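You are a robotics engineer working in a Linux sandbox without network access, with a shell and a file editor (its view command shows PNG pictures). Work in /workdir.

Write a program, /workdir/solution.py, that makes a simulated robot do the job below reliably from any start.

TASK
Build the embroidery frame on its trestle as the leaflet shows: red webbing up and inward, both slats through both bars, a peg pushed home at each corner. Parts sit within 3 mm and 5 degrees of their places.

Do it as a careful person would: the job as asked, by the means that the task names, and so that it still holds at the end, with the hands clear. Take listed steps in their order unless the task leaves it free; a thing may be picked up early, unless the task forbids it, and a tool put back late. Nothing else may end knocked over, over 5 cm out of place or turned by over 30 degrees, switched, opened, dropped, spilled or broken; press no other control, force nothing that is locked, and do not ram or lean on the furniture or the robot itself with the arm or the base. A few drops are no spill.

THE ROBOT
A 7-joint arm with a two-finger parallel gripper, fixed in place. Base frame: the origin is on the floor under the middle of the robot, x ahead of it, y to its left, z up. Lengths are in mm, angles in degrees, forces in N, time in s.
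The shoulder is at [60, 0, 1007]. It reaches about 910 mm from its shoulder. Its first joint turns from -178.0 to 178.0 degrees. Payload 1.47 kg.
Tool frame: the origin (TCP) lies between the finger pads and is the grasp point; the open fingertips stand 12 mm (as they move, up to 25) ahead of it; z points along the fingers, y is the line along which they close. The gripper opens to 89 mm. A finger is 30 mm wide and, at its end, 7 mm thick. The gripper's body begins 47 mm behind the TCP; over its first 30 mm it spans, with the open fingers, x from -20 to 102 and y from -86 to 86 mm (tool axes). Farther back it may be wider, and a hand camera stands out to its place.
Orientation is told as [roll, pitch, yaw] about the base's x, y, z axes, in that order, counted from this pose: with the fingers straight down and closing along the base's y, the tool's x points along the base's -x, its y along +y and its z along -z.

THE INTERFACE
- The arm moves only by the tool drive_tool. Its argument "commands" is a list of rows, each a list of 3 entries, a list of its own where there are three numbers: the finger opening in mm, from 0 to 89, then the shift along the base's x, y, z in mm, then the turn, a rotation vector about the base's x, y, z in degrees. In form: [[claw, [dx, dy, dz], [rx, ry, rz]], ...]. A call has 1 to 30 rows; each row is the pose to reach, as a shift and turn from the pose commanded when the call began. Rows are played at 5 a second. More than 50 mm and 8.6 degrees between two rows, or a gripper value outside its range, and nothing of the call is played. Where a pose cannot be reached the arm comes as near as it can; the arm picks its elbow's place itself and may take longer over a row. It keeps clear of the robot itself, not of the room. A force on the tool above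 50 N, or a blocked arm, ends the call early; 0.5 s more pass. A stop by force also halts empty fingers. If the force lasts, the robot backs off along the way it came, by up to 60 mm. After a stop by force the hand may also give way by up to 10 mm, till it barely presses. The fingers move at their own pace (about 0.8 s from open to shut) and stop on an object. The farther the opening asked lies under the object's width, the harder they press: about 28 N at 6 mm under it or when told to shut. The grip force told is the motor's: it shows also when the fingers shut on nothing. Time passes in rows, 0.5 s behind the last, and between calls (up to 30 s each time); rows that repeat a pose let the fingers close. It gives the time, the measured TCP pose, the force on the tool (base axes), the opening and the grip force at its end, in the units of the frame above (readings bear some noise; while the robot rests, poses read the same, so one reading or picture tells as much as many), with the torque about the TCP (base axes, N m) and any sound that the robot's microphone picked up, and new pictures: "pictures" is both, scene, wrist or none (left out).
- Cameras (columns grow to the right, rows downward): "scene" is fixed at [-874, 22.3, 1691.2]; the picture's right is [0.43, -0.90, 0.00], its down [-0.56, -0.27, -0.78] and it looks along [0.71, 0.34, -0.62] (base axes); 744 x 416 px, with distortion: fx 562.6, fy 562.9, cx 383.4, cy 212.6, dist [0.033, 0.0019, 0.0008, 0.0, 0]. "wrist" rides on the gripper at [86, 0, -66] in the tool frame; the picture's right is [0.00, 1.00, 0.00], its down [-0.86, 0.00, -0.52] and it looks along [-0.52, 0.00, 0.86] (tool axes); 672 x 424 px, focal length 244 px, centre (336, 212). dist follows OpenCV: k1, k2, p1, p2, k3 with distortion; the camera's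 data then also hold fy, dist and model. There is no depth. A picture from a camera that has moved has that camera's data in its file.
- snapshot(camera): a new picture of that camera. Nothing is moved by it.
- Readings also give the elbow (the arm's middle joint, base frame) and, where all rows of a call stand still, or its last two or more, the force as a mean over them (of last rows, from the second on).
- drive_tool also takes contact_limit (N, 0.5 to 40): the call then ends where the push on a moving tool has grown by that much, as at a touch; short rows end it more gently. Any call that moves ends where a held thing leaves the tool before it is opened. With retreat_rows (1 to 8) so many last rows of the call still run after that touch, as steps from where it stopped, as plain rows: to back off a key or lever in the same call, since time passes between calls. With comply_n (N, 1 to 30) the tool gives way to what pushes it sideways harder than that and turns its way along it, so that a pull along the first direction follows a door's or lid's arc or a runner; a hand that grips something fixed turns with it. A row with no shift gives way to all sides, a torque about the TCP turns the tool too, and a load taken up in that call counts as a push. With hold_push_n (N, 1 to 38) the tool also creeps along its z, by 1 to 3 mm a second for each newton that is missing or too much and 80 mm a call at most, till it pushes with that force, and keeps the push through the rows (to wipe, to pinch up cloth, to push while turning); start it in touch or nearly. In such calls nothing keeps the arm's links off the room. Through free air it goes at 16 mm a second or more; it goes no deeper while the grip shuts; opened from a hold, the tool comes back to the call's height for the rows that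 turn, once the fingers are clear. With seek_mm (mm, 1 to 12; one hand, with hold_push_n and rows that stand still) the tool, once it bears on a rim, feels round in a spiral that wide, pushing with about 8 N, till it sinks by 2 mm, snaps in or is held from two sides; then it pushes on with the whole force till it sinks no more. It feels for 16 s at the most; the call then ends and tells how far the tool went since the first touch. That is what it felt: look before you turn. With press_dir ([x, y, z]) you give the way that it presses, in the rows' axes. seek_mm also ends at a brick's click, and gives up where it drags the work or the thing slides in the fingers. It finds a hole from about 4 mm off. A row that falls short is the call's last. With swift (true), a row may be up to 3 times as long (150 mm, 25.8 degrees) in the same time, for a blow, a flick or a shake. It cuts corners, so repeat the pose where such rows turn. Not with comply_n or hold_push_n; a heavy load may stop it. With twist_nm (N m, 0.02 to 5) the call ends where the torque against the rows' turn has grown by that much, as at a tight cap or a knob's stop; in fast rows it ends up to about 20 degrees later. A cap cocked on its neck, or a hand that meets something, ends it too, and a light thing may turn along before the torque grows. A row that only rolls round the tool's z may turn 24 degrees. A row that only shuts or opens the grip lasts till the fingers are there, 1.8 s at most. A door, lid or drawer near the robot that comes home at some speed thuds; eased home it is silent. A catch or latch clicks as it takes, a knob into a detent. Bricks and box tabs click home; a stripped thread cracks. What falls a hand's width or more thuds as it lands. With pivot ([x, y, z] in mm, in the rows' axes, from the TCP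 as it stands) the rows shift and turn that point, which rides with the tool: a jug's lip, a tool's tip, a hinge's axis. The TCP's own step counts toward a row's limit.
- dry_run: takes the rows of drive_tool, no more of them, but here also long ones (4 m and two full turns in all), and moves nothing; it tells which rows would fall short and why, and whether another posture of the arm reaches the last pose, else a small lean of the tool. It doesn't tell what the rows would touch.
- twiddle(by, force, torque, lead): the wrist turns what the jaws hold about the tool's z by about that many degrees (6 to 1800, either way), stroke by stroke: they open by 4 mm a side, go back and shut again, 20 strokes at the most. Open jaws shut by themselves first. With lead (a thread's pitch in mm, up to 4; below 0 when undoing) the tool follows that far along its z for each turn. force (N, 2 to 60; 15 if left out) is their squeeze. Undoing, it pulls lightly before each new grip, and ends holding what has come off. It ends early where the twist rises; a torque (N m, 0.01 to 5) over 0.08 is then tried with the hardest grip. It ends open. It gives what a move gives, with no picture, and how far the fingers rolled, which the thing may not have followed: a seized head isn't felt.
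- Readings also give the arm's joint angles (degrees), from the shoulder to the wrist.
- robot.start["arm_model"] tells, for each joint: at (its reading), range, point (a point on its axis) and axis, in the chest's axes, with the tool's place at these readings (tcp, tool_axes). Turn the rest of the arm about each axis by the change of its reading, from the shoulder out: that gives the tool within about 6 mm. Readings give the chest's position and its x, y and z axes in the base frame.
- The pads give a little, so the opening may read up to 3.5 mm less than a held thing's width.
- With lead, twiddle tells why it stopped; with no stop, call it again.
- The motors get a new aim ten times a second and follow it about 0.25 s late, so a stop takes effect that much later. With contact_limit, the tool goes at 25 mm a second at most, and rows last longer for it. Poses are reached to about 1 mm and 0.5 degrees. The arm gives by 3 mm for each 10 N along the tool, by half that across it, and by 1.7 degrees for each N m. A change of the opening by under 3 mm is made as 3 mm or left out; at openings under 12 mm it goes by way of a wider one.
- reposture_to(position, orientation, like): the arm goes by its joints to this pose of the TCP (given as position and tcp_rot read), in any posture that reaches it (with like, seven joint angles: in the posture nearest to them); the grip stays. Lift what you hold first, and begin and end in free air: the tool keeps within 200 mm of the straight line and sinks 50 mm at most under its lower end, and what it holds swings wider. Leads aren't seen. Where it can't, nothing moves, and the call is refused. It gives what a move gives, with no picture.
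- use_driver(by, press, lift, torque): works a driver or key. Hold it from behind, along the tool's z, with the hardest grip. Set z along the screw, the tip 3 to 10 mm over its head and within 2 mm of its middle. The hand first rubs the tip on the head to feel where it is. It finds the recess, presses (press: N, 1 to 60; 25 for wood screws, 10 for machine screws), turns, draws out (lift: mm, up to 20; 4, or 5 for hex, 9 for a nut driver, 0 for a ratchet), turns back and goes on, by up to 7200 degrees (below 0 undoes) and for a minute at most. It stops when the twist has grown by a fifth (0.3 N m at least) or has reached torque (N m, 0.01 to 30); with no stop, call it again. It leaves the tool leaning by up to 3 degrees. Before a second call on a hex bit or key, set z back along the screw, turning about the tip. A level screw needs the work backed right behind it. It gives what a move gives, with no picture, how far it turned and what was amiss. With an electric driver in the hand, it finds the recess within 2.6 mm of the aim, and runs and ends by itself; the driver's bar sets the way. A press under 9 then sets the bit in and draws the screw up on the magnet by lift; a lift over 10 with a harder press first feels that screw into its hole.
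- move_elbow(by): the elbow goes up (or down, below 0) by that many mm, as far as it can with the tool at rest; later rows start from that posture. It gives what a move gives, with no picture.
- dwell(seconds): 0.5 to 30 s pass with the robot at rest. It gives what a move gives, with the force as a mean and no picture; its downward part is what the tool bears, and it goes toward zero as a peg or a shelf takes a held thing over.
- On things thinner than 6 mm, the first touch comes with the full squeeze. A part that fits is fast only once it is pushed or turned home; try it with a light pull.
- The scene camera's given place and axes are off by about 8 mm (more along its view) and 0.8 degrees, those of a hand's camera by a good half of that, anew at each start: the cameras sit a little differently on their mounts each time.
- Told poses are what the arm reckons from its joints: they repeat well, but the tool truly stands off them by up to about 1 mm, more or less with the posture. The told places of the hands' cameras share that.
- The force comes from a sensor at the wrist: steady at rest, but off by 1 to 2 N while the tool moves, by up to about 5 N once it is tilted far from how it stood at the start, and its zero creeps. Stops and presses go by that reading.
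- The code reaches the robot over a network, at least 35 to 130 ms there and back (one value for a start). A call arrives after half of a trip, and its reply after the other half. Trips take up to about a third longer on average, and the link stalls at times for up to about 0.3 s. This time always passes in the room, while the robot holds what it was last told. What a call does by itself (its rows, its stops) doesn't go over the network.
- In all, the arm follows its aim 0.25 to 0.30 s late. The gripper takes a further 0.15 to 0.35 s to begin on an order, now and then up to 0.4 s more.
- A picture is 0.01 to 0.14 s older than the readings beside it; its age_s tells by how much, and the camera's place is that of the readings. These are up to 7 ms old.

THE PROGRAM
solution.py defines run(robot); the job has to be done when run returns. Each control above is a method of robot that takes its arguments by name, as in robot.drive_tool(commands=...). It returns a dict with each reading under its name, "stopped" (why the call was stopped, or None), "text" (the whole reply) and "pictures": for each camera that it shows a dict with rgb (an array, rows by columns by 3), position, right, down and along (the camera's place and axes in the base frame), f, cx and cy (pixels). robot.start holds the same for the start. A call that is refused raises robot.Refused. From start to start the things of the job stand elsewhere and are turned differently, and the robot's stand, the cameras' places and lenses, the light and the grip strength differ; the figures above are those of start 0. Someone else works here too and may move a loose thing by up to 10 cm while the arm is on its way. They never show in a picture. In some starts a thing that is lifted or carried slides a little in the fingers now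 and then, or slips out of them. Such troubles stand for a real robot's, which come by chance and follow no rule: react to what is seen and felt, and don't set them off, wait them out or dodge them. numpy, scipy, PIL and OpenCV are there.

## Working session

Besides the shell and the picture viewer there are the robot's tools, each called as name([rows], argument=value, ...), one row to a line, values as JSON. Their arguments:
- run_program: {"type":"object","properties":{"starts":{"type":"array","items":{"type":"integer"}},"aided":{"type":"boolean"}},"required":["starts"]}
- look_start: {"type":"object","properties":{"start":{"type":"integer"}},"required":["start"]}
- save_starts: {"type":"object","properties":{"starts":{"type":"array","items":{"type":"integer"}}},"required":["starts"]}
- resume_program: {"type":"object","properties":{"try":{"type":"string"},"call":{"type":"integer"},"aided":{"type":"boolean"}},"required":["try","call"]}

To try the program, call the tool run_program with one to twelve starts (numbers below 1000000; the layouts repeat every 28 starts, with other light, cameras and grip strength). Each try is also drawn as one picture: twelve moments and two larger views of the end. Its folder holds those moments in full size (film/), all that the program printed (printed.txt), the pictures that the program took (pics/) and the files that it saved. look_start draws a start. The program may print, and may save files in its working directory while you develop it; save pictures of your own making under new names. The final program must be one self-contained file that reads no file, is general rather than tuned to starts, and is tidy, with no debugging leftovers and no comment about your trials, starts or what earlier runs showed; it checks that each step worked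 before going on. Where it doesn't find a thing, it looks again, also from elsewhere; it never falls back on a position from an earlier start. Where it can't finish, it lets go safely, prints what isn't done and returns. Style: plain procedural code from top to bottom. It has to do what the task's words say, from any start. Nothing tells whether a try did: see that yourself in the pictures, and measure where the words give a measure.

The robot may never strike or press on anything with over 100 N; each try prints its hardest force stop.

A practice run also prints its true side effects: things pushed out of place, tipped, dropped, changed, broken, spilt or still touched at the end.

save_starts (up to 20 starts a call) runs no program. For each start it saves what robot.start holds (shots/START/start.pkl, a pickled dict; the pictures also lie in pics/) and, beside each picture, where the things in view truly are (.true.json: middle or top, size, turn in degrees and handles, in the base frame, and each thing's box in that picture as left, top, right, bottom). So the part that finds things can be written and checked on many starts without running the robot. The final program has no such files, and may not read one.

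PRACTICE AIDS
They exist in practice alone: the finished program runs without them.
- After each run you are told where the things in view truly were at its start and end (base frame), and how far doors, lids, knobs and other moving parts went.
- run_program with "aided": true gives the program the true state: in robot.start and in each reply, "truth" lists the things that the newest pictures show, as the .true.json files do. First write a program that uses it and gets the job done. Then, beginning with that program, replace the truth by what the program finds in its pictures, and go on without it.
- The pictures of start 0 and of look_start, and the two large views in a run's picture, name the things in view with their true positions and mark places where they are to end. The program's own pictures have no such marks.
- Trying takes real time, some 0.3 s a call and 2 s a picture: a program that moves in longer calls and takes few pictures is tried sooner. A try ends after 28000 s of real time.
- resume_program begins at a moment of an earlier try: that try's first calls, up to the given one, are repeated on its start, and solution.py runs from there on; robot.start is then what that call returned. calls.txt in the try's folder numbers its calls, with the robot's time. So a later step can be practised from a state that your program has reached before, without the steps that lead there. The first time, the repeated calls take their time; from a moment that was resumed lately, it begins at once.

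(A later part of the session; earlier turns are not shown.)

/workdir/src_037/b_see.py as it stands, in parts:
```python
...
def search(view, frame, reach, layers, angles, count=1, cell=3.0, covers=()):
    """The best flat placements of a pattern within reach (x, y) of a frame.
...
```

```bash
cd /workdir && cat src/b_see.py src/z_debug.py
```

```text
# ---------------------------------------------------------------- pictures

def make_view(picture, tool=None, gap=0.0):
    """A picture with its colours scaled so that the table reads grey."""
    rgb = picture["rgb"].astype(np.float32)
    pixels = cv2.resize(rgb, None, fx=0.125, fy=0.125, interpolation=cv2.INTER_AREA).reshape(-1, 3)
    grey = pixels[(np.ptp(pixels, axis=1) < 0.2 * pixels.mean(1))
                  & (pixels.mean(1) > 0.5 * np.percentile(pixels.mean(1), 70))]
    told = shift(*picture["position"])
    told[:3, :3] = Rotation.from_matrix(
        np.array([picture["right"], picture["down"], picture["along"]]).T).as_matrix()
    return {"rgb": rgb / np.median(grey if len(grey) else pixels, axis=0), "told": told,
            "f": picture["f"], "centre": np.array([picture["cx"], picture["cy"]]) - 0.5,
            "tool": tool, "gap": gap}


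def camera(view):
    return view["told"] if view["tool"] is None else view["told"] @ S["mount"]


def project(view, T, points):
    """Where points given in the frame T show in the picture."""
    c = apply(inv(camera(view)) @ T, points)
    return c[..., :2] / np.maximum(c[..., 2:], 1.0) * view["f"] + view["centre"]


def on_plane(view, pixels, z):
    """The points at height z that these pixels show."""
    C = camera(view)
    rays = np.c_[(pixels - view["centre"]) / view["f"], np.ones(len(pixels))] @ C[:3, :3].T
    return C[:3, 3] + rays * ((z - C[2, 3]) / np.minimum(rays[:, 2:], -1e-3))


def sample(image, pixels, outside=0.0):
    pixels = pixels.astype(np.float32)
    return cv2.remap(image, pixels[..., 0], pixels[..., 1], cv2.INTER_LINEAR,
                     borderMode=cv2.BORDER_CONSTANT, borderValue=outside)


def paint(mask, view, T, corners):
    """Marks in the mask where a convex piece shows."""
    c = apply(inv(camera(view)) @ T, corners)
    front, back = c[c[:, 2] > 10][:, None], c[c[:, 2] <= 10]
    cuts = back + (front - back) * (10 - back[:, 2:]) / (front - back)[..., 2:]
    c = np.vstack([front[:, 0], cuts.reshape(-1, 3)])
    if len(c):
        pixels = np.round(c[:, :2] / c[:, 2:] * view["f"] + view["centre"])
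        cv2.fillConvexPoly(mask, cv2.convexHull(pixels.astype(np.int32)), 1)


def hidden(view, covers=()):
    """The pixels hidden by the hand and by covers, a list of (pose, shape)."""
    mask = np.zeros(view["rgb"].shape[:2], np.uint8)
    own = [] if view["tool"] is None else [(view["tool"], fingers(view["gap"]) + PALM)]
    for T, shape in own + list(covers):
        for corners, _, _ in shape:
            paint(mask, view, T, corners)
    mask[[0, -1]] = mask[:, [0, -1]] = 1
    return cv2.dilate(mask, np.ones((5, 5), np.uint8))


def colours(view):
    """Masks of the pixels that have each material's colour."""
    if "colours" not in view:
        r, g, b = cv2.split(cv2.GaussianBlur(view["rgb"], (0, 0), 0.8) + 0.02)
        red = r > 2.2 * g
        wood = (r > 1.22 * b) & (r > 1.04 * g) & (r - b > 0.07) & ~red
        view["colours"] = {
            "red": red & (r > 0.3), "pale": wood & (g > 0.65), "dark": wood & (g < 0.75),
            "part": red & (r > 0.3) | wood & (g > 0.5),
            "teal": (g > 1.3 * r) & (b > 1.2 * r) & (b > 0.8 * g) & (b < 1.35 * g) & (g - r > 0.05),
            "paper": (r > 1.03 * b) & (b > 0.85) & ~wood}
    return view["colours"]


# ---------------------------------------------------------------- finding things

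def confirmed(view, colour, T, points):
    """For each of the points in the frame T: 1 if it shows in this colour, -1 if not, 0 if the hand hides it."""
    if "hand" not in view:
        view["hand"] = hidden(view)
    votes = (2 * colours(view)[colour].astype(np.float32) - 1) * (view["hand"] == 0)
    return sample(votes, project(view, T, points).reshape(-1, points.shape[-2], 2)).reshape(points.shape[:-1])


def search(view, frame, reach, layers, angles, count=1, cell=3.0, covers=()):
    """The best flat placements of a pattern within reach (x, y) of a frame.

    Each layer is (colour, height, rectangles); a rectangle is (x range, y range,
    weight). Gives (score, pose) pairs, best first; a perfect match scores 1.
    """
    span = max(np.hypot(np.abs(xs).max(), np.abs(ys).max()) for _, _, rs in layers for xs, ys, _ in rs)
    k = int(span / cell) + 1
    nx, ny = int(reach[0] / cell), int(reach[1] / cell)
    x, y = np.meshgrid(np.arange(-nx - k, nx + k + 1) * cell, np.arange(-ny - k, ny + k + 1) * cell)
    seen = 1 - hidden(view, covers).astype(np.float32)
    maps = []
    for colour, z, _ in layers:
        pixels = project(view, frame, np.dstack([x, y, np.full_like(x, z)]))
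        maps.append(sample((colours(view)[colour] - 0.3).astype(np.float32) * seen, pixels) + 0.3)
    u, v = np.meshgrid(np.arange(-k, k + 1) * cell, np.arange(-k, k + 1) * cell)
    best = np.full((2 * ny + 1, 2 * nx + 1), -1.0)
    best_angle = np.zeros_like(best)
    for angle in angles:
        c, s = np.cos(np.radians(angle)), np.sin(np.radians(angle))
        score = full = 0.0
        for image, (_, _, rectangles) in zip(maps, layers):
            kernel = np.zeros(u.shape, np.float32)
            for xs, ys, weight in rectangles:
                inside = np.minimum(np.ptp(xs) / 2 - abs(c * u + s * v - np.mean(xs)),
                                    np.ptp(ys) / 2 - abs(c * v - s * u - np.mean(ys)))
                kernel += weight * np.clip(inside / cell + 0.5, 0, 1)
            score = score + cv2.matchTemplate(image, kernel, cv2.TM_CCORR)
            full += kernel[kernel > 0].sum()
        best_angle[score / full > best] = angle
        best = np.maximum(best, score / full)
    found = []
    x, y = x[k:-k, k:-k], y[k:-k, k:-k]
    xs, ys, _ = layers[0][2][0]
    for _ in range(count):
        i = np.unravel_index(best.argmax(), best.shape)
        T = shift(x[i], y[i]) @ turn(z=best_angle[i])
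        found.append((best[i], frame @ T))
        local = apply(inv(T), np.dstack([x, y, 0 * x]))
        best[(abs(local[..., 0]) < 0.7 * np.ptp(xs)) & (abs(local[..., 1]) < 0.7 * np.ptp(ys))] = -1
    return found


def rim(corners, eye):
    """Evenly spread points on a convex piece's outline as seen from eye, and its direction at each."""
    hull = ConvexHull(corners)
    lit = hull.equations @ [*eye, 1] > 0
    face, k = np.nonzero(lit[:, None] & ~lit[hull.neighbors])
    if not len(face):
        return np.zeros((2, 0, 3))
    starts = corners[hull.simplices[face, (k + 1) % 3]]
    sides = corners[hull.simplices[face, (k + 2) % 3]] - starts
    lengths = np.linalg.norm(sides, axis=1)
    ends = np.cumsum(lengths)
    count = int(np.clip(ends[-1] / 2.5, 24, 260))
    at = (np.arange(count) + 0.5) * ends[-1] / count
    i = np.searchsorted(ends, at)
    directions = sides[i] / lengths[i, None]
    return starts[i] + directions * (lengths[i] - ends[i] + at)[:, None], directions


def behind(points, eye, corners):
    """Which of the points a convex piece hides from the eye."""
    faces = ConvexHull(corners).equations
    start, end = faces @ [*eye, 1] + 0.3, points @ faces[:, :3].T + faces[:, 3] + 0.3
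    crossing = start / (start - end + 1e-9)
    return np.where(end < start, crossing, 0).max(1) < np.where(end > start, crossing, 1).min(1).clip(None, 1)


def outline(view, T, shape, mask):
    """Points on a shape's visible outline, with their pixels, outward normals, keys, sizes and pieces."""
    to_camera = inv(camera(view)) @ T
    eye = inv(to_camera)[:3, 3]
    rows = [np.zeros((0, 12))]
    for piece, (corners, key, facing) in enumerate(shape):
        ray = eye - corners.mean(0)
        if facing is not None and ray @ facing < 0.3 * np.linalg.norm(ray):
            continue
        points, directions = rim(corners if facing is None else np.vstack([corners, corners - 0.01 * facing]), eye)
        ahead = apply(to_camera, points)[:, 2] > 30
        if not ahead.any():
            continue
        points, directions = points[ahead], directions[ahead]
        pixels = project(view, T, points)
        along = project(view, T, points + 0.1 * directions) - pixels
        normals = along[:, ::-1] * [1, -1] / (np.linalg.norm(along, axis=1, keepdims=True) + 1e-9)
        inward = project(view, T, points + 0.01 * (corners.mean(0) - points)) - pixels
        normals *= -np.sign((normals * inward).sum(1))[:, None]
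        blocked, keep = mask.copy(), np.ones(len(points), bool)
        for other, _, other_facing in shape:
            if other is not corners and facing is None and other_facing is None:
                if key is RED:
                    keep &= ~behind(points, eye, other)
                else:
                    paint(blocked, view, T, other)
        if key is TEAL:  # a peg may stand in a hole, or lean on something
            for P, solid in [(P, BLOCK) for P in S["loose"]["block"]] + list(S["built"].values()):
                if solid is not PEG:
                    keep &= ~behind(points, eye, apply(inv(T) @ P, solid[0][0]))
        keep &= sample(blocked, (pixels + normals)[None], 1)[0] == 0
        size = 99 if facing is None else np.ptp(pixels, axis=0).min() / 2
        rows.append(np.c_[points, pixels, normals, np.tile([*key, size, piece], (len(points), 1))][keep])
    rows = np.vstack(rows)
    return rows[:, :3], rows[:, 3:5], rows[:, 5:7], rows[:, 7:10], rows[:, 10], rows[:, 11]


def shows(view, T, shape, covers):
    """Whether enough of a shape's outline can show in the picture to measure its pose."""
    return len(outline(view, T, shape, hidden(view, covers))[0]) > 16


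def edges(view, pixels, normals, keys, reach):
    """How far along each normal the picture's edge lies, and how strong it is."""
    steps = np.arange(-reach - 1.5, reach + 1.6, 0.5)
    line = pixels[:, None] + normals[:, None] * steps[:, None]
    across = (normals[:, ::-1] * [1, -1])[:, None]
    rgb = sum(sample(view["rgb"], line + across * t) for t in (-1, 0, 1)) / 3
    profile = (rgb * keys[:, None]).sum(2) / (0.25 + 0.75 * rgb.mean((1, 2)))[:, None]
    slope = profile[:, :-4] + profile[:, 1:-3] - profile[:, 3:-1] - profile[:, 4:]
    steps = steps[2:-2]
    peak = (slope[:, 1:-1] >= slope[:, :-2]) & (slope[:, 1:-1] > slope[:, 2:])
    i = (slope[:, 1:-1] * peak * np.exp(-(steps[1:-1] / reach) ** 2)).argmax(1)
    n = np.arange(len(i))
    a, b, c = slope[n, i], slope[n, i + 1], slope[n, i + 2]
    return steps[i + 1] + 0.25 * (c - a) / np.maximum(2 * b - a - c, 1e-6), b * peak[n, i] / 2


def fit(views, shape, T, leeway, reach=6, covers=(), calibrate=False):
    """Moves a shape from the pose T until its outline lies on the pictures' edges.

    leeway tells how far it may plausibly be off, in its own frame: three shifts
    and three turns. With calibrate, the camera's mount is fitted as well. Gives
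    the pose and the share of the visible outline that was matched, with small
    pieces counting as much as large ones.
    """
    prior = np.r_[leeway, [10, 10, 10, 1, 1, 1] if calibrate else [1e-4] * 6, 0.3] ** -2.0
    moved, share = np.zeros(13), 0.0
    masks = [hidden(view, covers) for view in views]
    for width in [w for w in (16, 16, 10, 10, 6, 6, 4, 4, 3, 2, 2, 2) if w <= reach]:
        J, offset, strength, piece = [np.zeros((0, 13))], [], [], []
        for view, mask in zip(views, masks):
            points, pixels, normals, keys, size, pieces = outline(view, T, shape, mask)
            use = size > 0.6 * width
            if not use.any():
                continue
            points, pixels, normals = points[use], pixels[use], normals[use]
            d, s = edges(view, pixels, normals, keys[use], width)
            to_camera = inv(camera(view)) @ T
            c = apply(to_camera, points)
            g = np.c_[normals, -(normals * c[:, :2]).sum(1) / c[:, 2]] * view["f"] / c[:, 2:]
            h = g @ to_camera[:3, :3]
            J.append(np.c_[h, np.radians(np.cross(points, h)), -g, -np.radians(np.cross(c, g)), d * 0 + 1])
            offset += list(d - moved[12])
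            strength += list(s)
            piece += list(pieces[use])
        J, offset, strength, piece = np.vstack(J), np.array(offset), np.array(strength), np.array(piece, int)
        if len(J) < 12:
            return T, 0.0
        step = np.zeros(13)
        for scale in np.array([1, 0.5, 0.3, 0.2, 0.2]) * width:
            weight = np.clip((strength - 0.04) / 0.15, 0, 1) / (1 + ((offset - J @ step) / scale) ** 2) ** 2
            step = np.linalg.solve(J.T @ (J * weight[:, None]) + np.diag(prior),
                                   J.T @ (weight * offset) - prior * moved)
        moved += step
        T = T @ shift(*step[:3]) @ turn(*step[3:6])
        if calibrate:
            S["mount"] = S["mount"] @ shift(*step[6:9]) @ turn(*step[9:12])
        share = np.average((abs(offset - J @ step) < 1.2) & (strength > 0.05),
                           weights=1 / np.maximum(np.bincount(piece)[piece], 24))
    return T, share


def best_fit(views, shape, poses, leeway, enough=0.85, **options):
    """The fit from the first of these poses, unless it is poor and another does clearly better."""
    best = fit(views, shape, poses[0], leeway, **options)
    needed = best[1] + 0.08
    for T in poses[1:]:
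        if best[1] < enough:
            result = fit(views, shape, T, leeway, **options)
            if result[1] > needed:
                best, needed = result, result[1]
    return best


# ================================================================ DEBUG (not in the final program)
import time as _time, traceback as _tb, pickle as _pk
np.set_printoptions(precision=2, suppress=True, linewidth=200)
_log = []
_n = [0]
def _six(T): return np.r_[T[:3, 3], rotvec(T)]
def _loc(T): return _six(inv(S["frame"]) @ T) if "frame" in S else _six(T)
def L(*a):
    with open("log.txt", "a") as f: print("%5.0f" % S.get("clock", 0), *a, file=f)
def _wrap(name, after):
    f = globals()[name]
    def g(*a, **k):
        r = f(*a, **k); after(r, *a, **k); return r
    globals()[name] = g
def _name(shape): return next((k for k, v in list(SHAPES.items()) + [("trestle", TRESTLE)] if v is shape), "other")
_note = note
def note(reply):
    S["clock"] = reply["clock"]; S["calls"] = S.get("calls", 0) + 1
    if reply.get("stopped") or "out of reach" in reply.get("text", "") or "sound" in reply.get("text", ""):
        L("  REPLY", reply.get("stopped"), "|", reply["text"][:260].replace("\n", " "))
    if reply.get("heard"): L("  HEARD", reply["heard"])
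    if reply.get("pictures") and reply.get("truth"): S["truth"] = reply["truth"]
    return _note(reply)
def _on_look(v):
    _n[0] += 1; v["id"] = _n[0]
    _pk.dump({k: (x if k != "rgb" else np.clip(x * 125 + .5, 0, 255).astype(np.uint8)) for k, x in v.items()} | {"S": {k: x for k, x in S.items() if k != "robot"}}, open("v%03d.pkl" % _n[0], "wb"))
    L("look", _n[0], "tool", _loc(v["tool"] @ inv(DOWN)), "gap", S["gap"])
_wrap("look", _on_look)
_depth = [0]
def _on_fit(r, views, shape, T, leeway, **k):
    if not _depth[0]:
        L("  fit", _name(shape), [v.get("id") for v in views], "share %.2f" % r[1], _loc(r[0]), "moved", _six(inv(T) @ r[0]), *(["mount", _six(S["mount"])] if k.get("calibrate") else []))
        with open("fits.pkl", "ab") as f: _pk.dump(([v.get("id") for v in views], _name(shape), T, r[0], leeway, k, S["mount"]), f)
_wrap("fit", _on_fit)
def _quiet(name):
    f = globals()[name]
    def g(*a, **k):
        _depth[0] += 1
        try: r = f(*a, **k)
        finally: _depth[0] -= 1
        L(" ", name, a[1:], [_loc(T).round(0).astype(int).tolist() for T in r]); return r
    globals()[name] = g
_quiet("find_parts"); _quiet("find_pegs")
_wrap("find_leaflet", lambda r, v: L("  leaflet", None if r is None else _loc(r)))
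_wrap("move", lambda r, T, limit=None, step=0: L("  move", r, "limit", limit, _loc(S["tool"])[:3], "miss", _six(inv(S["frame"]) @ S["tool"] @ inv(T) @ S["frame"])[3:], _loc(S["tool"])[:3] - _loc(T)[:3], "F", S["force"], S["joints"].round(0).astype(int)))
_wrap("reposture", lambda r, T, like: L("  reposture", _loc(S["tool"])[:3], S["joints"].round(0).astype(int), "like off", abs(S["joints"] - like).max().round(0)))
_wrap("rake_peg", lambda r, P: L("DRAGGED", _loc(P), _loc(r)))
_wrap("go_straight", lambda r, T: L("  GO_STRAIGHT", r))
_wrap("go_by_joints", lambda r, T: r or L("  NO JOINT WAY", _loc(T)))
_wrap("set_claw", lambda r, g: L("  claw", g, S["gap"], "F", S["force"]))
_wrap("easiest", lambda r, plans, *a: a or L("  easiest %.2f of %d" % (r[0], len(plans))))
_wrap("plan_peg", lambda r, P, *a: L("  plan_peg %.1f" % r[0], _loc(P).round(0), r[1] and (r[1][1:], "tilt %.0f" % np.degrees(np.arccos(min(1, -(P @ r[1][0])[2, 2]))), "skew %.0f" % np.degrees(np.arcsin(np.clip(r[1][0][2, 1], -1, 1))))))
_Minit = Mishap.__init__
def _minit(self, *a):
    _Minit(self, *a); L("MISHAP", *a); S.setdefault("mishaps", []).append("%.0f %s" % (S.get("clock", 0), a[0][:50]))
Mishap.__init__ = _minit
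import os as _os, json as _json
_drops = []
try: _drops = _json.load(open("/workdir/tmp/drops.json")).get(_os.getcwd().split("start")[-1], [])
except Exception: pass
_picks = {}
def _on_pick(r, kind, *a):
    _picks[kind] = _picks.get(kind, 0) + 1; S["since"] = 0; L("PICKED", kind, _picks[kind])
_wrap("pick", _on_pick)
def _maybe_drop(*a, **k):
    if S.get("held"):
        S["since"] += 1; kind = S["held"]["kind"]
        for d in _drops:
            if d[:3] == [kind, _picks[kind], S["since"]]:
                L("PROVOKED DROP", d, _loc(held_pose()))
                if len(d) > 3:
                    T = S["frame"] @ shift(*d[3][:3]) @ turn(z=d[3][5]) @ turn(*d[3][3:5], 0)
                    S["since"] = 1000; travel(carrying(T))
                S["robot"].drive_tool(commands=[[min(89, S["gap"] + 14), [0, 0, 0], [0, 0, 0]]])
                note(S["robot"].drive_tool(commands=[[0, [0, 0, 0], [0, 0, 0]]]))
_wrap("move", _maybe_drop); _wrap("reposture", _maybe_drop)
_wrap("check_frame", lambda r: L("CHECK doubted", r))
_wrap("out_of_place", lambda r, v, name, *a: L("  out_of_place", name, r))
_wrap("triangulate_peg", lambda r, v, P: L("  triangulated", _loc(P), _loc(r)))
_wrap("find_fallen", lambda r, v, kind: L("  find_fallen", kind, [_loc(T).round(0).astype(int).tolist() for T in r]))
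def _quiet_one(name, show):
    f = globals()[name]
    def g(*a, **k):
        _depth[0] += 1
        try: r = f(*a, **k)
        finally: _depth[0] -= 1
        L(" ", name, *show(r, *a)); return r
    globals()[name] = g
_quiet_one("see_peg", lambda r, v, c: (c, "%.1f" % r))
if _os.path.exists("/workdir/tmp/resume.txt"):
    def find_trestle():
        old = _pk.load(open("/workdir/runs/" + open("/workdir/tmp/resume.txt").read().strip(), "rb"))["S"]
        S.update({k: old[k] for k in ("frame", "mount", "fixed", "loose", "begun", "found", "lens", "claw")})
        S["built"] = {n: (T, SHAPES[n.split()[-1]]) for n, (T, _) in old["built"].items()}
_pre = _json.load(open("/workdir/tmp/pre.json")).get(_os.getcwd().split("start")[-1], [])
def _prestep(r):
    while _pre:
        P = min([T for T in survey("peg") if not on_trestle(T) and not upright(T)], key=lambda T: plan_peg(T)[0])
        P = inspect_peg(P); grasp, gap, width, _ = plan_peg(P)[1]
        x, y, yaw = _pre.pop(0)
        pick("peg", P, grasp, gap, width, peg_leeway(P)); rise(100)
        goal = turn(z=heading(S["frame"][:3, 0]) + yaw - heading(-P[:3, 2])) @ P
        goal[:3, 3] = apply(S["frame"], [x, y, 7.6]); set_down(goal); L("PRESET", _loc(goal))
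if not _os.path.exists("/workdir/tmp/resume.txt"): _wrap("find_trestle", _prestep)
_run = run
def run(robot):
    t = _time.process_time()
    try: _run(robot)
    except Exception:
        L(_tb.format_exc()); print(_tb.format_exc()[-300:])
    print("calls", S.get("calls"), "looks", _n[0], "cpu %.0f" % (_time.process_time() - t), [m.split()[0] for m in S.get("mishaps", [])])
```

```bash
cd /workdir && cat > tmp/s3.py <<'E'
import re,glob,json,numpy as np,collections
D=collections.defaultdict(list)
for f in glob.glob('runs/039_*/log.txt'):
    for l in open(f):
        m=re.search(r'DROP (\d+) (\d+) (\d+) (.*)',l)
        if m:
            p=json.loads(m.group(4))
            if len(p)==0: d=999
            else: d=min(np.hypot(q[0]-260,q[1]-20) for q in p)
            D[tuple(map(int,m.groups()[:3]))].append(d)
for k in sorted(D): print(k,len(D[k]),'median %.0f'%np.median(D[k]),sorted(np.round(D[k]).astype(int).tolist()))
E
python3 tmp/s3.py; cat tmp/exp_drop.py
```

```text
(0, 45, 0) 7 median 20 [17, 17, 18, 20, 25, 32, 48]
(0, 45, 60) 15 median 36 [2, 13, 15, 23, 32, 32, 32, 36, 57, 64, 96, 115, 130, 208, 999]
(0, 45, 200) 11 median 47 [4, 24, 25, 37, 46, 47, 55, 61, 67, 85, 134]
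(0, 100, 0) 8 median 39 [22, 28, 28, 37, 40, 51, 68, 164]
(0, 100, 60) 18 median 43 [6, 21, 22, 25, 28, 33, 40, 41, 41, 44, 58, 58, 75, 112, 116, 118, 134, 522]
(0, 100, 200) 14 median 59 [4, 31, 32, 33, 43, 44, 58, 60, 65, 68, 110, 142, 173, 366]
(0, 160, 0) 11 median 31 [23, 26, 29, 31, 31, 31, 39, 40, 48, 167, 634]
(45, 100, 0) 8 median 60 [20, 49, 53, 59, 62, 75, 114, 118]
(45, 160, 0) 7 median 80 [2, 13, 52, 80, 112, 123, 182]
(90, 80, 0) 13 median 57 [1, 5, 9, 9, 12, 25, 57, 64, 86, 99, 102, 102, 119]
(90, 125, 0) 17 median 70 [2, 3, 5, 7, 8, 13, 18, 34, 70, 71, 88, 90, 93, 103, 105, 107, 112]

import random as _r
_next = next_step
_count = [0]
def _pegs():
    return [np.array(t["centre"]) for t in S.get("truth", []) if t["name"] == "corner peg"]
def next_step():
    if missing()[0].endswith("bar"):
        return _next()
    _r.seed(_os.getcwd() + str(_count[0]))
    while _count[0] < 22:
        P = min(survey("peg"), key=lambda T: plan_peg(T)[0] + 8 * troubles(T) + 30 * upright(T))
        others = _pegs()
        P = inspect_peg(P); plan = plan_peg(P)[1]
        if plan is None or upright(P): raise Mishap("no plan")
        grasp, gap, width, direct = plan
        pick("peg", P, grasp, gap, width, peg_leeway(P)); rise(70)
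        if not direct:
            lay_aside([(0, turn(x=90), 0)], lambda P: peg_grasps(P)[0][1]); continue
        _count[0] += 1
        pitch, z, speed = _r.choice([(0, 45, 0), (0, 100, 0), (0, 160, 0), (45, 100, 0), (45, 160, 0), (90, 80, 0), (90, 125, 0),
                                     (0, 100, 60), (0, 100, 200), (0, 45, 60), (0, 45, 200)])
        plans = []
        for yaw in range(0, 360, 30):
            G = S["frame"] @ shift(260, 20, z) @ turn(z=yaw) @ turn(x=90 - pitch)
            plans.append((_r.random() * 2 + crowding(carrying(G), 25, obstacles(), 20), [carrying(G)], G))
        G = easiest(plans)[1]
        way = S["frame"][:3, 1] * speed / 5
        travel(shift(*-3 * way) @ carrying(shift(z=max(0, 80 - z)) @ G)); move(shift(*-3 * way) @ carrying(G))
        S["held"] = None; S["claw"] = 35.0
        n = 5 if speed else 1
        note(S["robot"].drive_tool(commands=[[0 if k < n - 4 else 35, (way * (k + 1)).tolist(), [0, 0, 0]] for k in range(n)]))
        withdraw(35); S["robot"].dwell(seconds=2)
        new = []
        for eye in ((280, 0, 480), (0, -60, 480)):
            look_from(apply(S["frame"], eye), heading(S["frame"][:3, 1]))
            new = [c for c in _pegs() if all(np.linalg.norm(c - o) > 4 for o in others)]
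            if new: break
        L("DROP", pitch, z, speed, [apply(inv(S["frame"]), c).round(0).tolist() for c in new])
    for name in missing(): S["built"][name] = (S["frame"] @ shift(z=-50), PEG)
def check_frame(): return []
```

```bash
cd /workdir && cat src/f_bars.py src/g_slats.py
```

```text
# ---------------------------------------------------------------- the bars

def bar_place(side):
    """A bar's pose in its pockets, in the trestle's frame; its webbing points inward."""
    return shift(BAR_X * side, 0, LEVEL) @ turn(z=90 + 90 * side)


def bar_roll(P):
    """By how many degrees the face that lies on top is turned from the webbing's face."""
    return max((0, 90, 180, -90), key=lambda roll: (P @ turn(y=roll))[2, 2])


def plan_bar(bars):
    """Which bar goes to which side, and how it is gripped: from above, near its middle.

    A bar that isn't the right way up, or can't get to its pockets, has no side.
    """
    plans = []
    free = [side for side in SIDES if BAR_NAMES[side] not in S["built"]]
    for P in bars:
        room, roll = obstacles(but=P), bar_roll(P)
        middle, width = {0: (4.5, 37), 90: (-0.5, 29), 180: (0, 28), -90: (0.5, 29)}[roll]
        for along, yaw, tilt, spare in itertools.product((0, -25, 25, -50, 50), (90, -90), (0, -15, 15), (17, 8)):
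            grasp = (turn(y=roll) @ tool_pose((middle, along, BAR_HALF), yaw, tilt)
                     @ shift(z=11 + abs(tilt) / 5 - finger_tip(width)))
            fault = (crowding(P @ grasp, width + spare, room, 3) + tried_before(P @ grasp) - urgency(P)
                     + abs(along) / 25 + abs(tilt) / 15 + (17 - spare) / 12)
            hover = shift(z=HOVER) @ P @ grasp
            plans.append((fault + 12, [hover], (P, grasp, width + spare, width, None)))
            for side in free if roll == 0 else []:
                goal = S["frame"] @ bar_place(side)
                blocked = 50 * (clearance(blocks([(shift(z=12) @ goal, BAR)]), room) < 0)
                plans.append((fault + blocked + apart(P, goal)[1] / 180 + crowding(goal @ grasp, 54, room, 4),
                              [hover, goal @ grasp], (P, grasp, width + spare, width, side)))
    plan = easiest(plans)[1]
    if plan is None:
        raise Mishap("no bar is within reach")
    return plan


def turn_bar_up(roll):
    """Lays the held bar down tipped past its edge, so that it drops onto the next face, toward upright."""
    tipped = [(0, turn(y=np.sign(roll) * 53 - roll), 0)] if roll else []
    lay_aside(tipped + [(15, turn(y=-roll), 0)])


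def seat_bar(side):
    """Lowers the held bar into its two pockets."""
    leeway = [1, 3, 2, 2, 4, 0.4]
    travel(carrying(shift(z=75) @ S["frame"] @ bar_place(side)))
    measure_held(look(), leeway)
    bring(shift(z=22) @ S["frame"] @ bar_place(side))
    for x, y in ((0, 0), (0, 0), (1.2, 0), (-1.2, 0), (0, 1.2), (0, -1.2)):
        view = look()
        T = measure_held(view, leeway)
        goal = frame_seen(view, [(T, BAR)]) @ bar_place(side)
        bring(goal @ shift(x, y, 14))
        move(shift(z=-16) @ S["tool"], limit=7, step=2)
        if (inv(goal) @ held_pose())[2, 3] < 3.5:
            return
        rise(12)
    raise Mishap("the bar doesn't sink into its pockets")


def out_of_place(view, name, goal, shape):
    """How far any corner of a bar or slat is from where it should be, as the picture shows it."""
    others = [thing for other, thing in S["built"].items() if other != name]
    goal = frame_seen(view, [(goal, shape)]) @ inv(S["frame"]) @ goal
    T, share = fit([view], shape, goal, [1.5, 1.5, 1, 0.4, 0.4, 0.3], reach=4, covers=others)
    return abs(apply(inv(goal) @ T, shape[0][0]) - shape[0][0]).max() if share > 0.55 else np.inf


def lay_bar():
    """Takes a bar to its pockets; one that has rolled over is first turned toward upright."""
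    P, grasp, gap, width, side = plan_bar(survey("bar"))
    pick("bar", P, grasp, gap, width, [5, 5, 2, 1, 1, 2])
    rise(100)
    if side is None:
        return turn_bar_up(bar_roll(P))
    seat_bar(side)
    withdraw(54)
    view = look_from(apply(S["frame"], [40 * side, -20, 260]), heading(S["frame"][:3, 1]))
    if out_of_place(view, BAR_NAMES[side], S["frame"] @ bar_place(side), BAR) > 2.5:
        raise Mishap("the %s doesn't sit in its pockets" % BAR_NAMES[side])
    mark_built(BAR_NAMES[side], bar_place(side), BAR)


# ---------------------------------------------------------------- the slats

SLAT_TIP = (150, 0, 0)


def slat_place(row, way):
    """A slat's pose in the finished frame; its x runs the way it is pushed, to the right if way is 1."""
    return shift(0, SLAT_Y * row, LEVEL) @ turn(z=90 - 90 * way)


def slat_grasp(along, tilt=0, depth=7.5):
    """The tool on a slat's edges, with the camera looking toward the leading tip."""
    T = tool_pose((along, 0, 0), 180, tilt) @ shift(x=15 * np.sign(tilt) * min(1, abs(tilt) / 25))
    return T @ shift(z=(-depth - apply(T, fingers(24)[0][0])[:, 2].min()) / T[2, 2])


def plan_slat(slats, row):
    """Which slat is taken, by which end it leads, how it is gripped, and from which side it goes in.

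    A slat that has to be laid down and gripped anew has no side.
    """
    plans = []
    for P, end in itertools.product(slats, (0, 180)):
        room, P = obstacles(but=P), P @ turn(z=end)
        starts = {way: S["frame"] @ slat_place(row, way) @ shift(x=-286) for way in SIDES}
        starts = {way: T for way, T in starts.items() if clearance(blocks([(T, SLAT)]), room) > 4}
        for along, tilt, depth in itertools.product((-10, 10, 30, -40, -70), (0, 10, 20, -10, -20), (7.5, 3.2)):
            grasp = slat_grasp(along, tilt, depth)
            fault = (crowding(P @ grasp, 34, room, 2) + tried_before(P @ grasp) - urgency(P)
                     + abs(along + 10) / 15 + abs(tilt) / 7 + (7.5 - depth) / 2)
            hover = shift(z=HOVER) @ P @ grasp
            plans.append((fault + 18, [hover], (P, grasp, None)))
            for way, start in starts.items() if along > -50 else []:
                plans.append((fault + crowding(start @ grasp, 24, room, 8) + 1.5 * (way < 0),
                              [hover, start @ shift(-4, 0, 65) @ grasp], (P, grasp, way)))
    plan = easiest(plans)[1]
    if plan is None:
        raise Mishap("no slat is within reach")
    return plan


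def slat_position(goal):
    """How far along its line the held slat is from its place."""
    return (inv(goal) @ held_pose())[0, 3]


def slide(goal, until, step=4.0):
    """Pushes the held slat along its line. Tells whether it went."""
    return move(shift(*goal[:3, 0] * (until - slat_position(goal))) @ S["tool"], limit=6, step=step)


def draw_out():
    """Pulls the held slat's end out of a mortise, if it has been left hanging in one."""
    T = held_pose()
    for end in SIDES:
        (x, y, z), middle = apply(inv(S["frame"]) @ T, [[150 * end, 0, 0], [0, 0, 0]])
        if abs(x) < 128 and abs(middle[0]) > 180 and abs(abs(y) - SLAT_Y) < 10 and abs(z - LEVEL) < 10:
            move(shift(*T[:3, 0] * end * (abs(x) - 138)) @ S["tool"], limit=8, step=4)


def enter_mortise(row, way, mouth):
    """Puts the held slat's tip into the mortise whose mouth lies this far along its line."""
    before, bars = mouth - 157, [S["built"][name] for name in BAR_NAMES.values()]
    for y, z in ((0, 0), (0, 0), (0, 1.8), (0, -1.8), (2.5, 0), (-2.5, 0), (0, 3.5), (0, -3.5)):
        view = look()
        T = measure_held(view, [3, 0.5, 1.5, 1, 1.5, 0.4], covers=bars[::way][:mouth > 0])
        goal = frame_seen(view, [(T, SLAT)]) @ slat_place(row, way)
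        bring(goal @ shift(before, y, z), SLAT_TIP)
        if slide(goal, before + 20, step=1.5):
            return goal
        slide(goal, before - 2)
    raise Mishap("the slat doesn't find its mortise")


def let_slat_go():
    """Takes the hand away from the slat, and gives the slat's pose."""
    T = held_pose()
    withdraw(34)
    return T


def begin_slat(row):
    """Takes a slat and pushes it through the first bar. Gives its pose, or None if it was only laid aside."""
    P, grasp, way = plan_slat(survey("slat"), row)
    pick("slat", P, grasp, 34, 24, [5, 5, 2, 1, 1, 2])
    draw_out()
    rise(90)
    if way is None:
        lay_aside([(0, np.eye(4), 0)])
        return None
    goal = S["frame"] @ slat_place(row, way)
    travel(carrying(goal @ shift(-290, 0, 65)))
    measure_held(look(), [3, 0.5, 1.5, 1, 1.5, 0.4])
    bring(goal @ shift(x=-286))
    goal = enter_mortise(row, way, -BAR_X - BAR_HALF)
    S["held"]["from"] = None
    S["begun"].add(SLAT_NAMES[row])
    front = max(apply(inv(S["held"]["pose"]), corners)[:, 0].max() for corners, _, _ in fingers(24)[:4])
    if not slide(goal, -BAR_X - BAR_HALF - 4 - front):
        raise Mishap("the slat sticks in the first bar")
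    return let_slat_go()


def find_threaded(row):
    """The pose of the slat that reaches through a bar in this row, or None if there is none."""
    bars, line = [S["built"][name] for name in BAR_NAMES.values()], S["frame"] @ slat_place(row, 1)
    set_claw(89)
    view = look_from(apply(line, [0, -60 * row, 250]), heading(line[:3, 1]))
    pattern = [("part", 3.5, [((-150, 150), (-11, 11), 1)] + [((152 * i, 190 * i), (-11, 11), -1) for i in SIDES])]
    T = search(view, line, (230, 9), pattern, [-2, 0, 2], covers=bars)[0][1]
    T, share = best_fit([view], SLAT, [T @ shift(x) for x in (0, -10, 10, -20, 20)], [8, 2, 2, 0.5, 2, 1],
                        reach=6, covers=bars)
    at, aside, height = (inv(line) @ T)[:3, 3]
    if share < 0.55 or abs(at) > 200 or abs(aside) > 8 or abs(height) > 12:
        return None
    return T @ turn(z=180 * (at > 0))


def push_on(row, way, T):
    """Takes the threaded slat between the bars and pushes it on, as far as the fingers have room."""
    goal, bars = S["frame"] @ slat_place(row, way), [S["built"][name] for name in BAR_NAMES.values()]
    at = (inv(goal) @ T)[0, 3]
    along = np.clip(at / 2, -67, 67) - at
    pick("slat", T, slat_grasp(along), 34, 24, [2, 1, 1, 0.3, 1, 0.7])
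    S["held"]["from"], until = None, min(0, 69 - along)
    if at < -48:
        measure_held(look(), [2, 0.5, 1, 1, 1, 0.4], bars)
        if not move(carrying(goal @ shift(x=min(until, max(at, -63)))), limit=8, step=4):
            raise Mishap("the slat sticks in the first bar")
        if until < -42:
            return let_slat_go()
        enter_mortise(row, way, BAR_X - BAR_HALF)
    if not slide(goal, until):
        raise Mishap("the slat sticks in the bars")
    view = look()
    T = measure_held(view, [2, 0.5, 1, 1, 1, 0.4], bars)
    goal = frame_seen(view, [(T, SLAT)]) @ slat_place(row, way)
    if abs(slat_position(goal) - until) > 0.6:
        slide(goal, until, step=1)
    return let_slat_go()


def thread_slat(row):
    """Pushes a slat through both bars, till its outer holes lie under theirs."""
    T = find_threaded(row) if SLAT_NAMES[row] in S["begun"] else None
    if T is None:
        S["begun"].discard(SLAT_NAMES[row])
        T = begin_slat(row)
    if T is None:
        return
    way = 1 if T[:3, 0] @ S["frame"][:3, 0] > 0 else -1
    for _ in range(4):
        T = push_on(row, way, T)
        view = look()
        T, share = fit([view], SLAT, T, [4, 1, 1, 0.5, 1, 0.7], reach=10, covers=list(S["built"].values()))
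        off = (inv(frame_seen(view, [(T, SLAT)]) @ slat_place(row, way)) @ T)[:3, 3]
        if share > 0.6 and abs(off[0]) < 1.2 and abs(off).max() < 2.5:
            return mark_built(SLAT_NAMES[row], slat_place(row, 1), SLAT)
    raise Mishap("the %s isn't in its place" % SLAT_NAMES[row])
```

```bash
cd /workdir && cat tmp/s2.py; python3 tmp/s2.py 2>&1 | tail -60
```

```text
exec(open('/workdir/tmp/show.py').read().split("if __name__")[0])
import re
for run in sorted(os.listdir('runs')):
    f=f'runs/{run}/log.txt'
    if not os.path.exists(f) or run<'015': continue
    L=open(f).read().split('\n')
    for i,l in enumerate(L):
        if 'MISHAP the peg has slipped' in l:
            prov=any('PROVOKED' in x for x in L[max(0,i-4):i])
            rp=[x for x in L[max(0,i-4):i] if 'REPLY' in x]
            m=re.search(r'position: \[([^\]]*)\] tcp_rot: \[([^\]]*)\]',rp[0]) if rp else None
            before=[int(x.split()[2]) for x in L[:i] if ' look ' in x][-1]
            after=[int(x.split()[2]) for x in L[i:] if ' look ' in x][:8]
            try: v0=pickle.load(open(f'runs/{run}/v{before:03d}.pkl','rb'))['S']
            except FileNotFoundError: continue
            F=inv(v0['frame']); old=[]
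            for k in range(max(1,before-6),before+1):
                try: old+=[np.array(t['centre']) for t in pickle.load(open(f'runs/{run}/v{k:03d}.pkl','rb'))['S'].get('truth',[]) if t['name']=='corner peg']
                except FileNotFoundError: pass
            new=[]
            for a in after:
                for t in pickle.load(open(f'runs/{run}/v{a:03d}.pkl','rb'))['S'].get('truth',[]):
                    c=np.array(t['centre'])
                    if t['name']=='corner peg' and c[2]<785 and all(np.linalg.norm(c-o)>6 for o in old+new): new.append(c)
            if m:
                p=apply(F,np.array(m.group(1).split(','),float)); r=Rotation.from_euler('xyz',np.array(m.group(2).split(','),float),degrees=True).as_matrix()
                tilt=np.degrees(np.arccos(r[2,2]))
            else:
                x=[x for x in L[:i] if 'PROVOKED' in x]
                if not x: continue
                p=np.array(re.findall(r'\[([^\]]*)\]',x[-1])[-1].split(),float)[:3]; tilt=-1
            print(run,l.split()[0],'PROV' if prov else 'nat ',p.round(0),'tilt %.0f'%tilt,'->',[apply(F,c).round(0).tolist() for c in new[:2]],'d %.0f'%np.linalg.norm((apply(F,new[0])-p)[:2]) if new else '')
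019_start30 306 PROV [ 427. -155.   94.] tilt -1 -> [[158.0, -52.0, 8.0], [245.0, -17.0, 8.0]] d 288
019_start30 463 nat  [251.   0. 115.] tilt 18 -> [[214.0, 6.0, 8.0]] d 37
019_start34 475 nat  [176.  80. 230.] tilt 18 -> [[341.0, 136.0, 8.0], [285.0, -16.0, 8.0]] d 174
021_start34 806 nat  [-33. -60. 143.] tilt 45 -> [[-138.0, 34.0, 8.0]] d 141
023_start28 414 PROV [253.  41. 154.] tilt -1 -> [[326.0, -14.0, 8.0], [345.0, -47.0, 7.0]] d 92
023_start29 263 PROV [463. -17.  93.] tilt -1 -> [[-137.0, 43.0, 8.0]] d 603
023_start29 418 PROV [293. 251.  96.] tilt -1 -> [[269.0, 10.0, 8.0]] d 242
023_start42 274 PROV [ 458. -130.   92.] tilt -1 -> [[197.0, 10.0, 8.0]] d 296
023_start42 433 PROV [181.  16.  97.] tilt -1 -> [[-22.0, -39.0, 8.0], [271.0, 14.0, 7.0]] d 210
023_start42 564 PROV [287. 226.  92.] tilt -1 -> [[-194.0, 40.0, 8.0], [272.0, 14.0, 7.0]] d 516
024_start28 671 PROV [322. -49.  95.] tilt -1 -> [[347.0, -22.0, 7.0]] d 36
025_start28 284 PROV [253.  41. 154.] tilt -1 -> [[249.0, 3.0, 8.0], [335.0, -43.0, 8.0]] d 39
025_start28 445 PROV [ 341. -115.   98.] tilt -1 -> [[338.0, -59.0, 8.0], [321.0, -31.0, 8.0]] d 56
025_start29 288 PROV [462. -17.  95.] tilt -1 -> [[-210.0, -92.0, 8.0]] d 677
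025_start29 447 PROV [291. 252.  95.] tilt -1 -> [[228.0, -15.0, 8.0], [292.0, 14.0, 8.0]] d 275
025_start29 594 PROV [-201.  -78.   95.] tilt -1 -> [[-27.0, 110.0, 8.0]] d 256
025_start31 287 PROV [484.   1.  93.] tilt -1 -> [[168.0, -34.0, 8.0], [257.0, -65.0, 6.0]] d 318
025_start31 442 PROV [423. -37. 100.] tilt -1 -> [[-270.0, -42.0, 8.0], [282.0, 18.0, 7.0]] d 694
025_start31 595 PROV [335.  97.  98.] tilt -1 -> [[45.0, -64.0, 14.0], [294.0, -8.0, 7.0]] d 331
025_start35 270 PROV [109. 120. 116.] tilt -1 -> [[354.0, 414.0, 7.0]] d 383
025_start35 377 PROV [292.  71. 151.] tilt -1 -> [[254.0, 46.0, 7.0]] d 45
025_start35 485 PROV [ 110. -120.  155.] tilt -1 -> [[228.0, -89.0, 7.0]] d 122
026_start34 585 nat  [180.  14. 130.] tilt 19 -> [[141.0, -204.0, 8.0]] d 221
026_start40 386 nat  [233.  36. 162.] tilt 43 -> [[234.0, -67.0, 8.0]] d 104
027_start47 779 nat  [417. 118. 109.] tilt 30 -> [[393.0, 158.0, 8.0], [272.0, 15.0, 7.0]] d 47
031_start49 707 nat  [246.  54. 222.] tilt 20 -> [[127.0, -114.0, 7.0], [280.0, -16.0, 7.0]] d 206
031_start74 496 nat  [306. -55. 131.] tilt 21 -> [[254.0, -56.0, 7.0]] d 52
035_start63 57 nat  [142. 100.  98.] tilt 18 -> [[100.0, 107.0, 8.0]] d 43
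035_start84 496 nat  [ 335. -112.  114.] tilt 0 -> [[328.0, -51.0, 8.0], [277.0, 16.0, 8.0]] d 62
036_start83 411 nat  [181.  97. 159.] tilt 45 -> [[253.0, -384.0, -732.0]] d 486
036_start84 292 nat  [392. -79. 117.] tilt 11 -> [[456.0, -183.0, 8.0]] d 122
039_start57 161 nat  [248.  13. 176.] tilt 27 -> [[134.0, 165.0, 7.0], [311.0, -8.0, 7.0]] d 190
039_start57 777 nat  [308. -71.  98.] tilt 18 -> [[357.0, -176.0, 7.0], [36.0, 491.0, 7.0]] d 116
039_start57 1095 nat  [270.   2.  84.] tilt 80 -> [[243.0, 31.0, 7.0], [259.0, 15.0, 7.0]] d 39
039_start63 1106 nat  [260. -16. 101.] tilt 18 -> [[306.0, -74.0, 8.0], [292.0, 44.0, 8.0]] d 74
```

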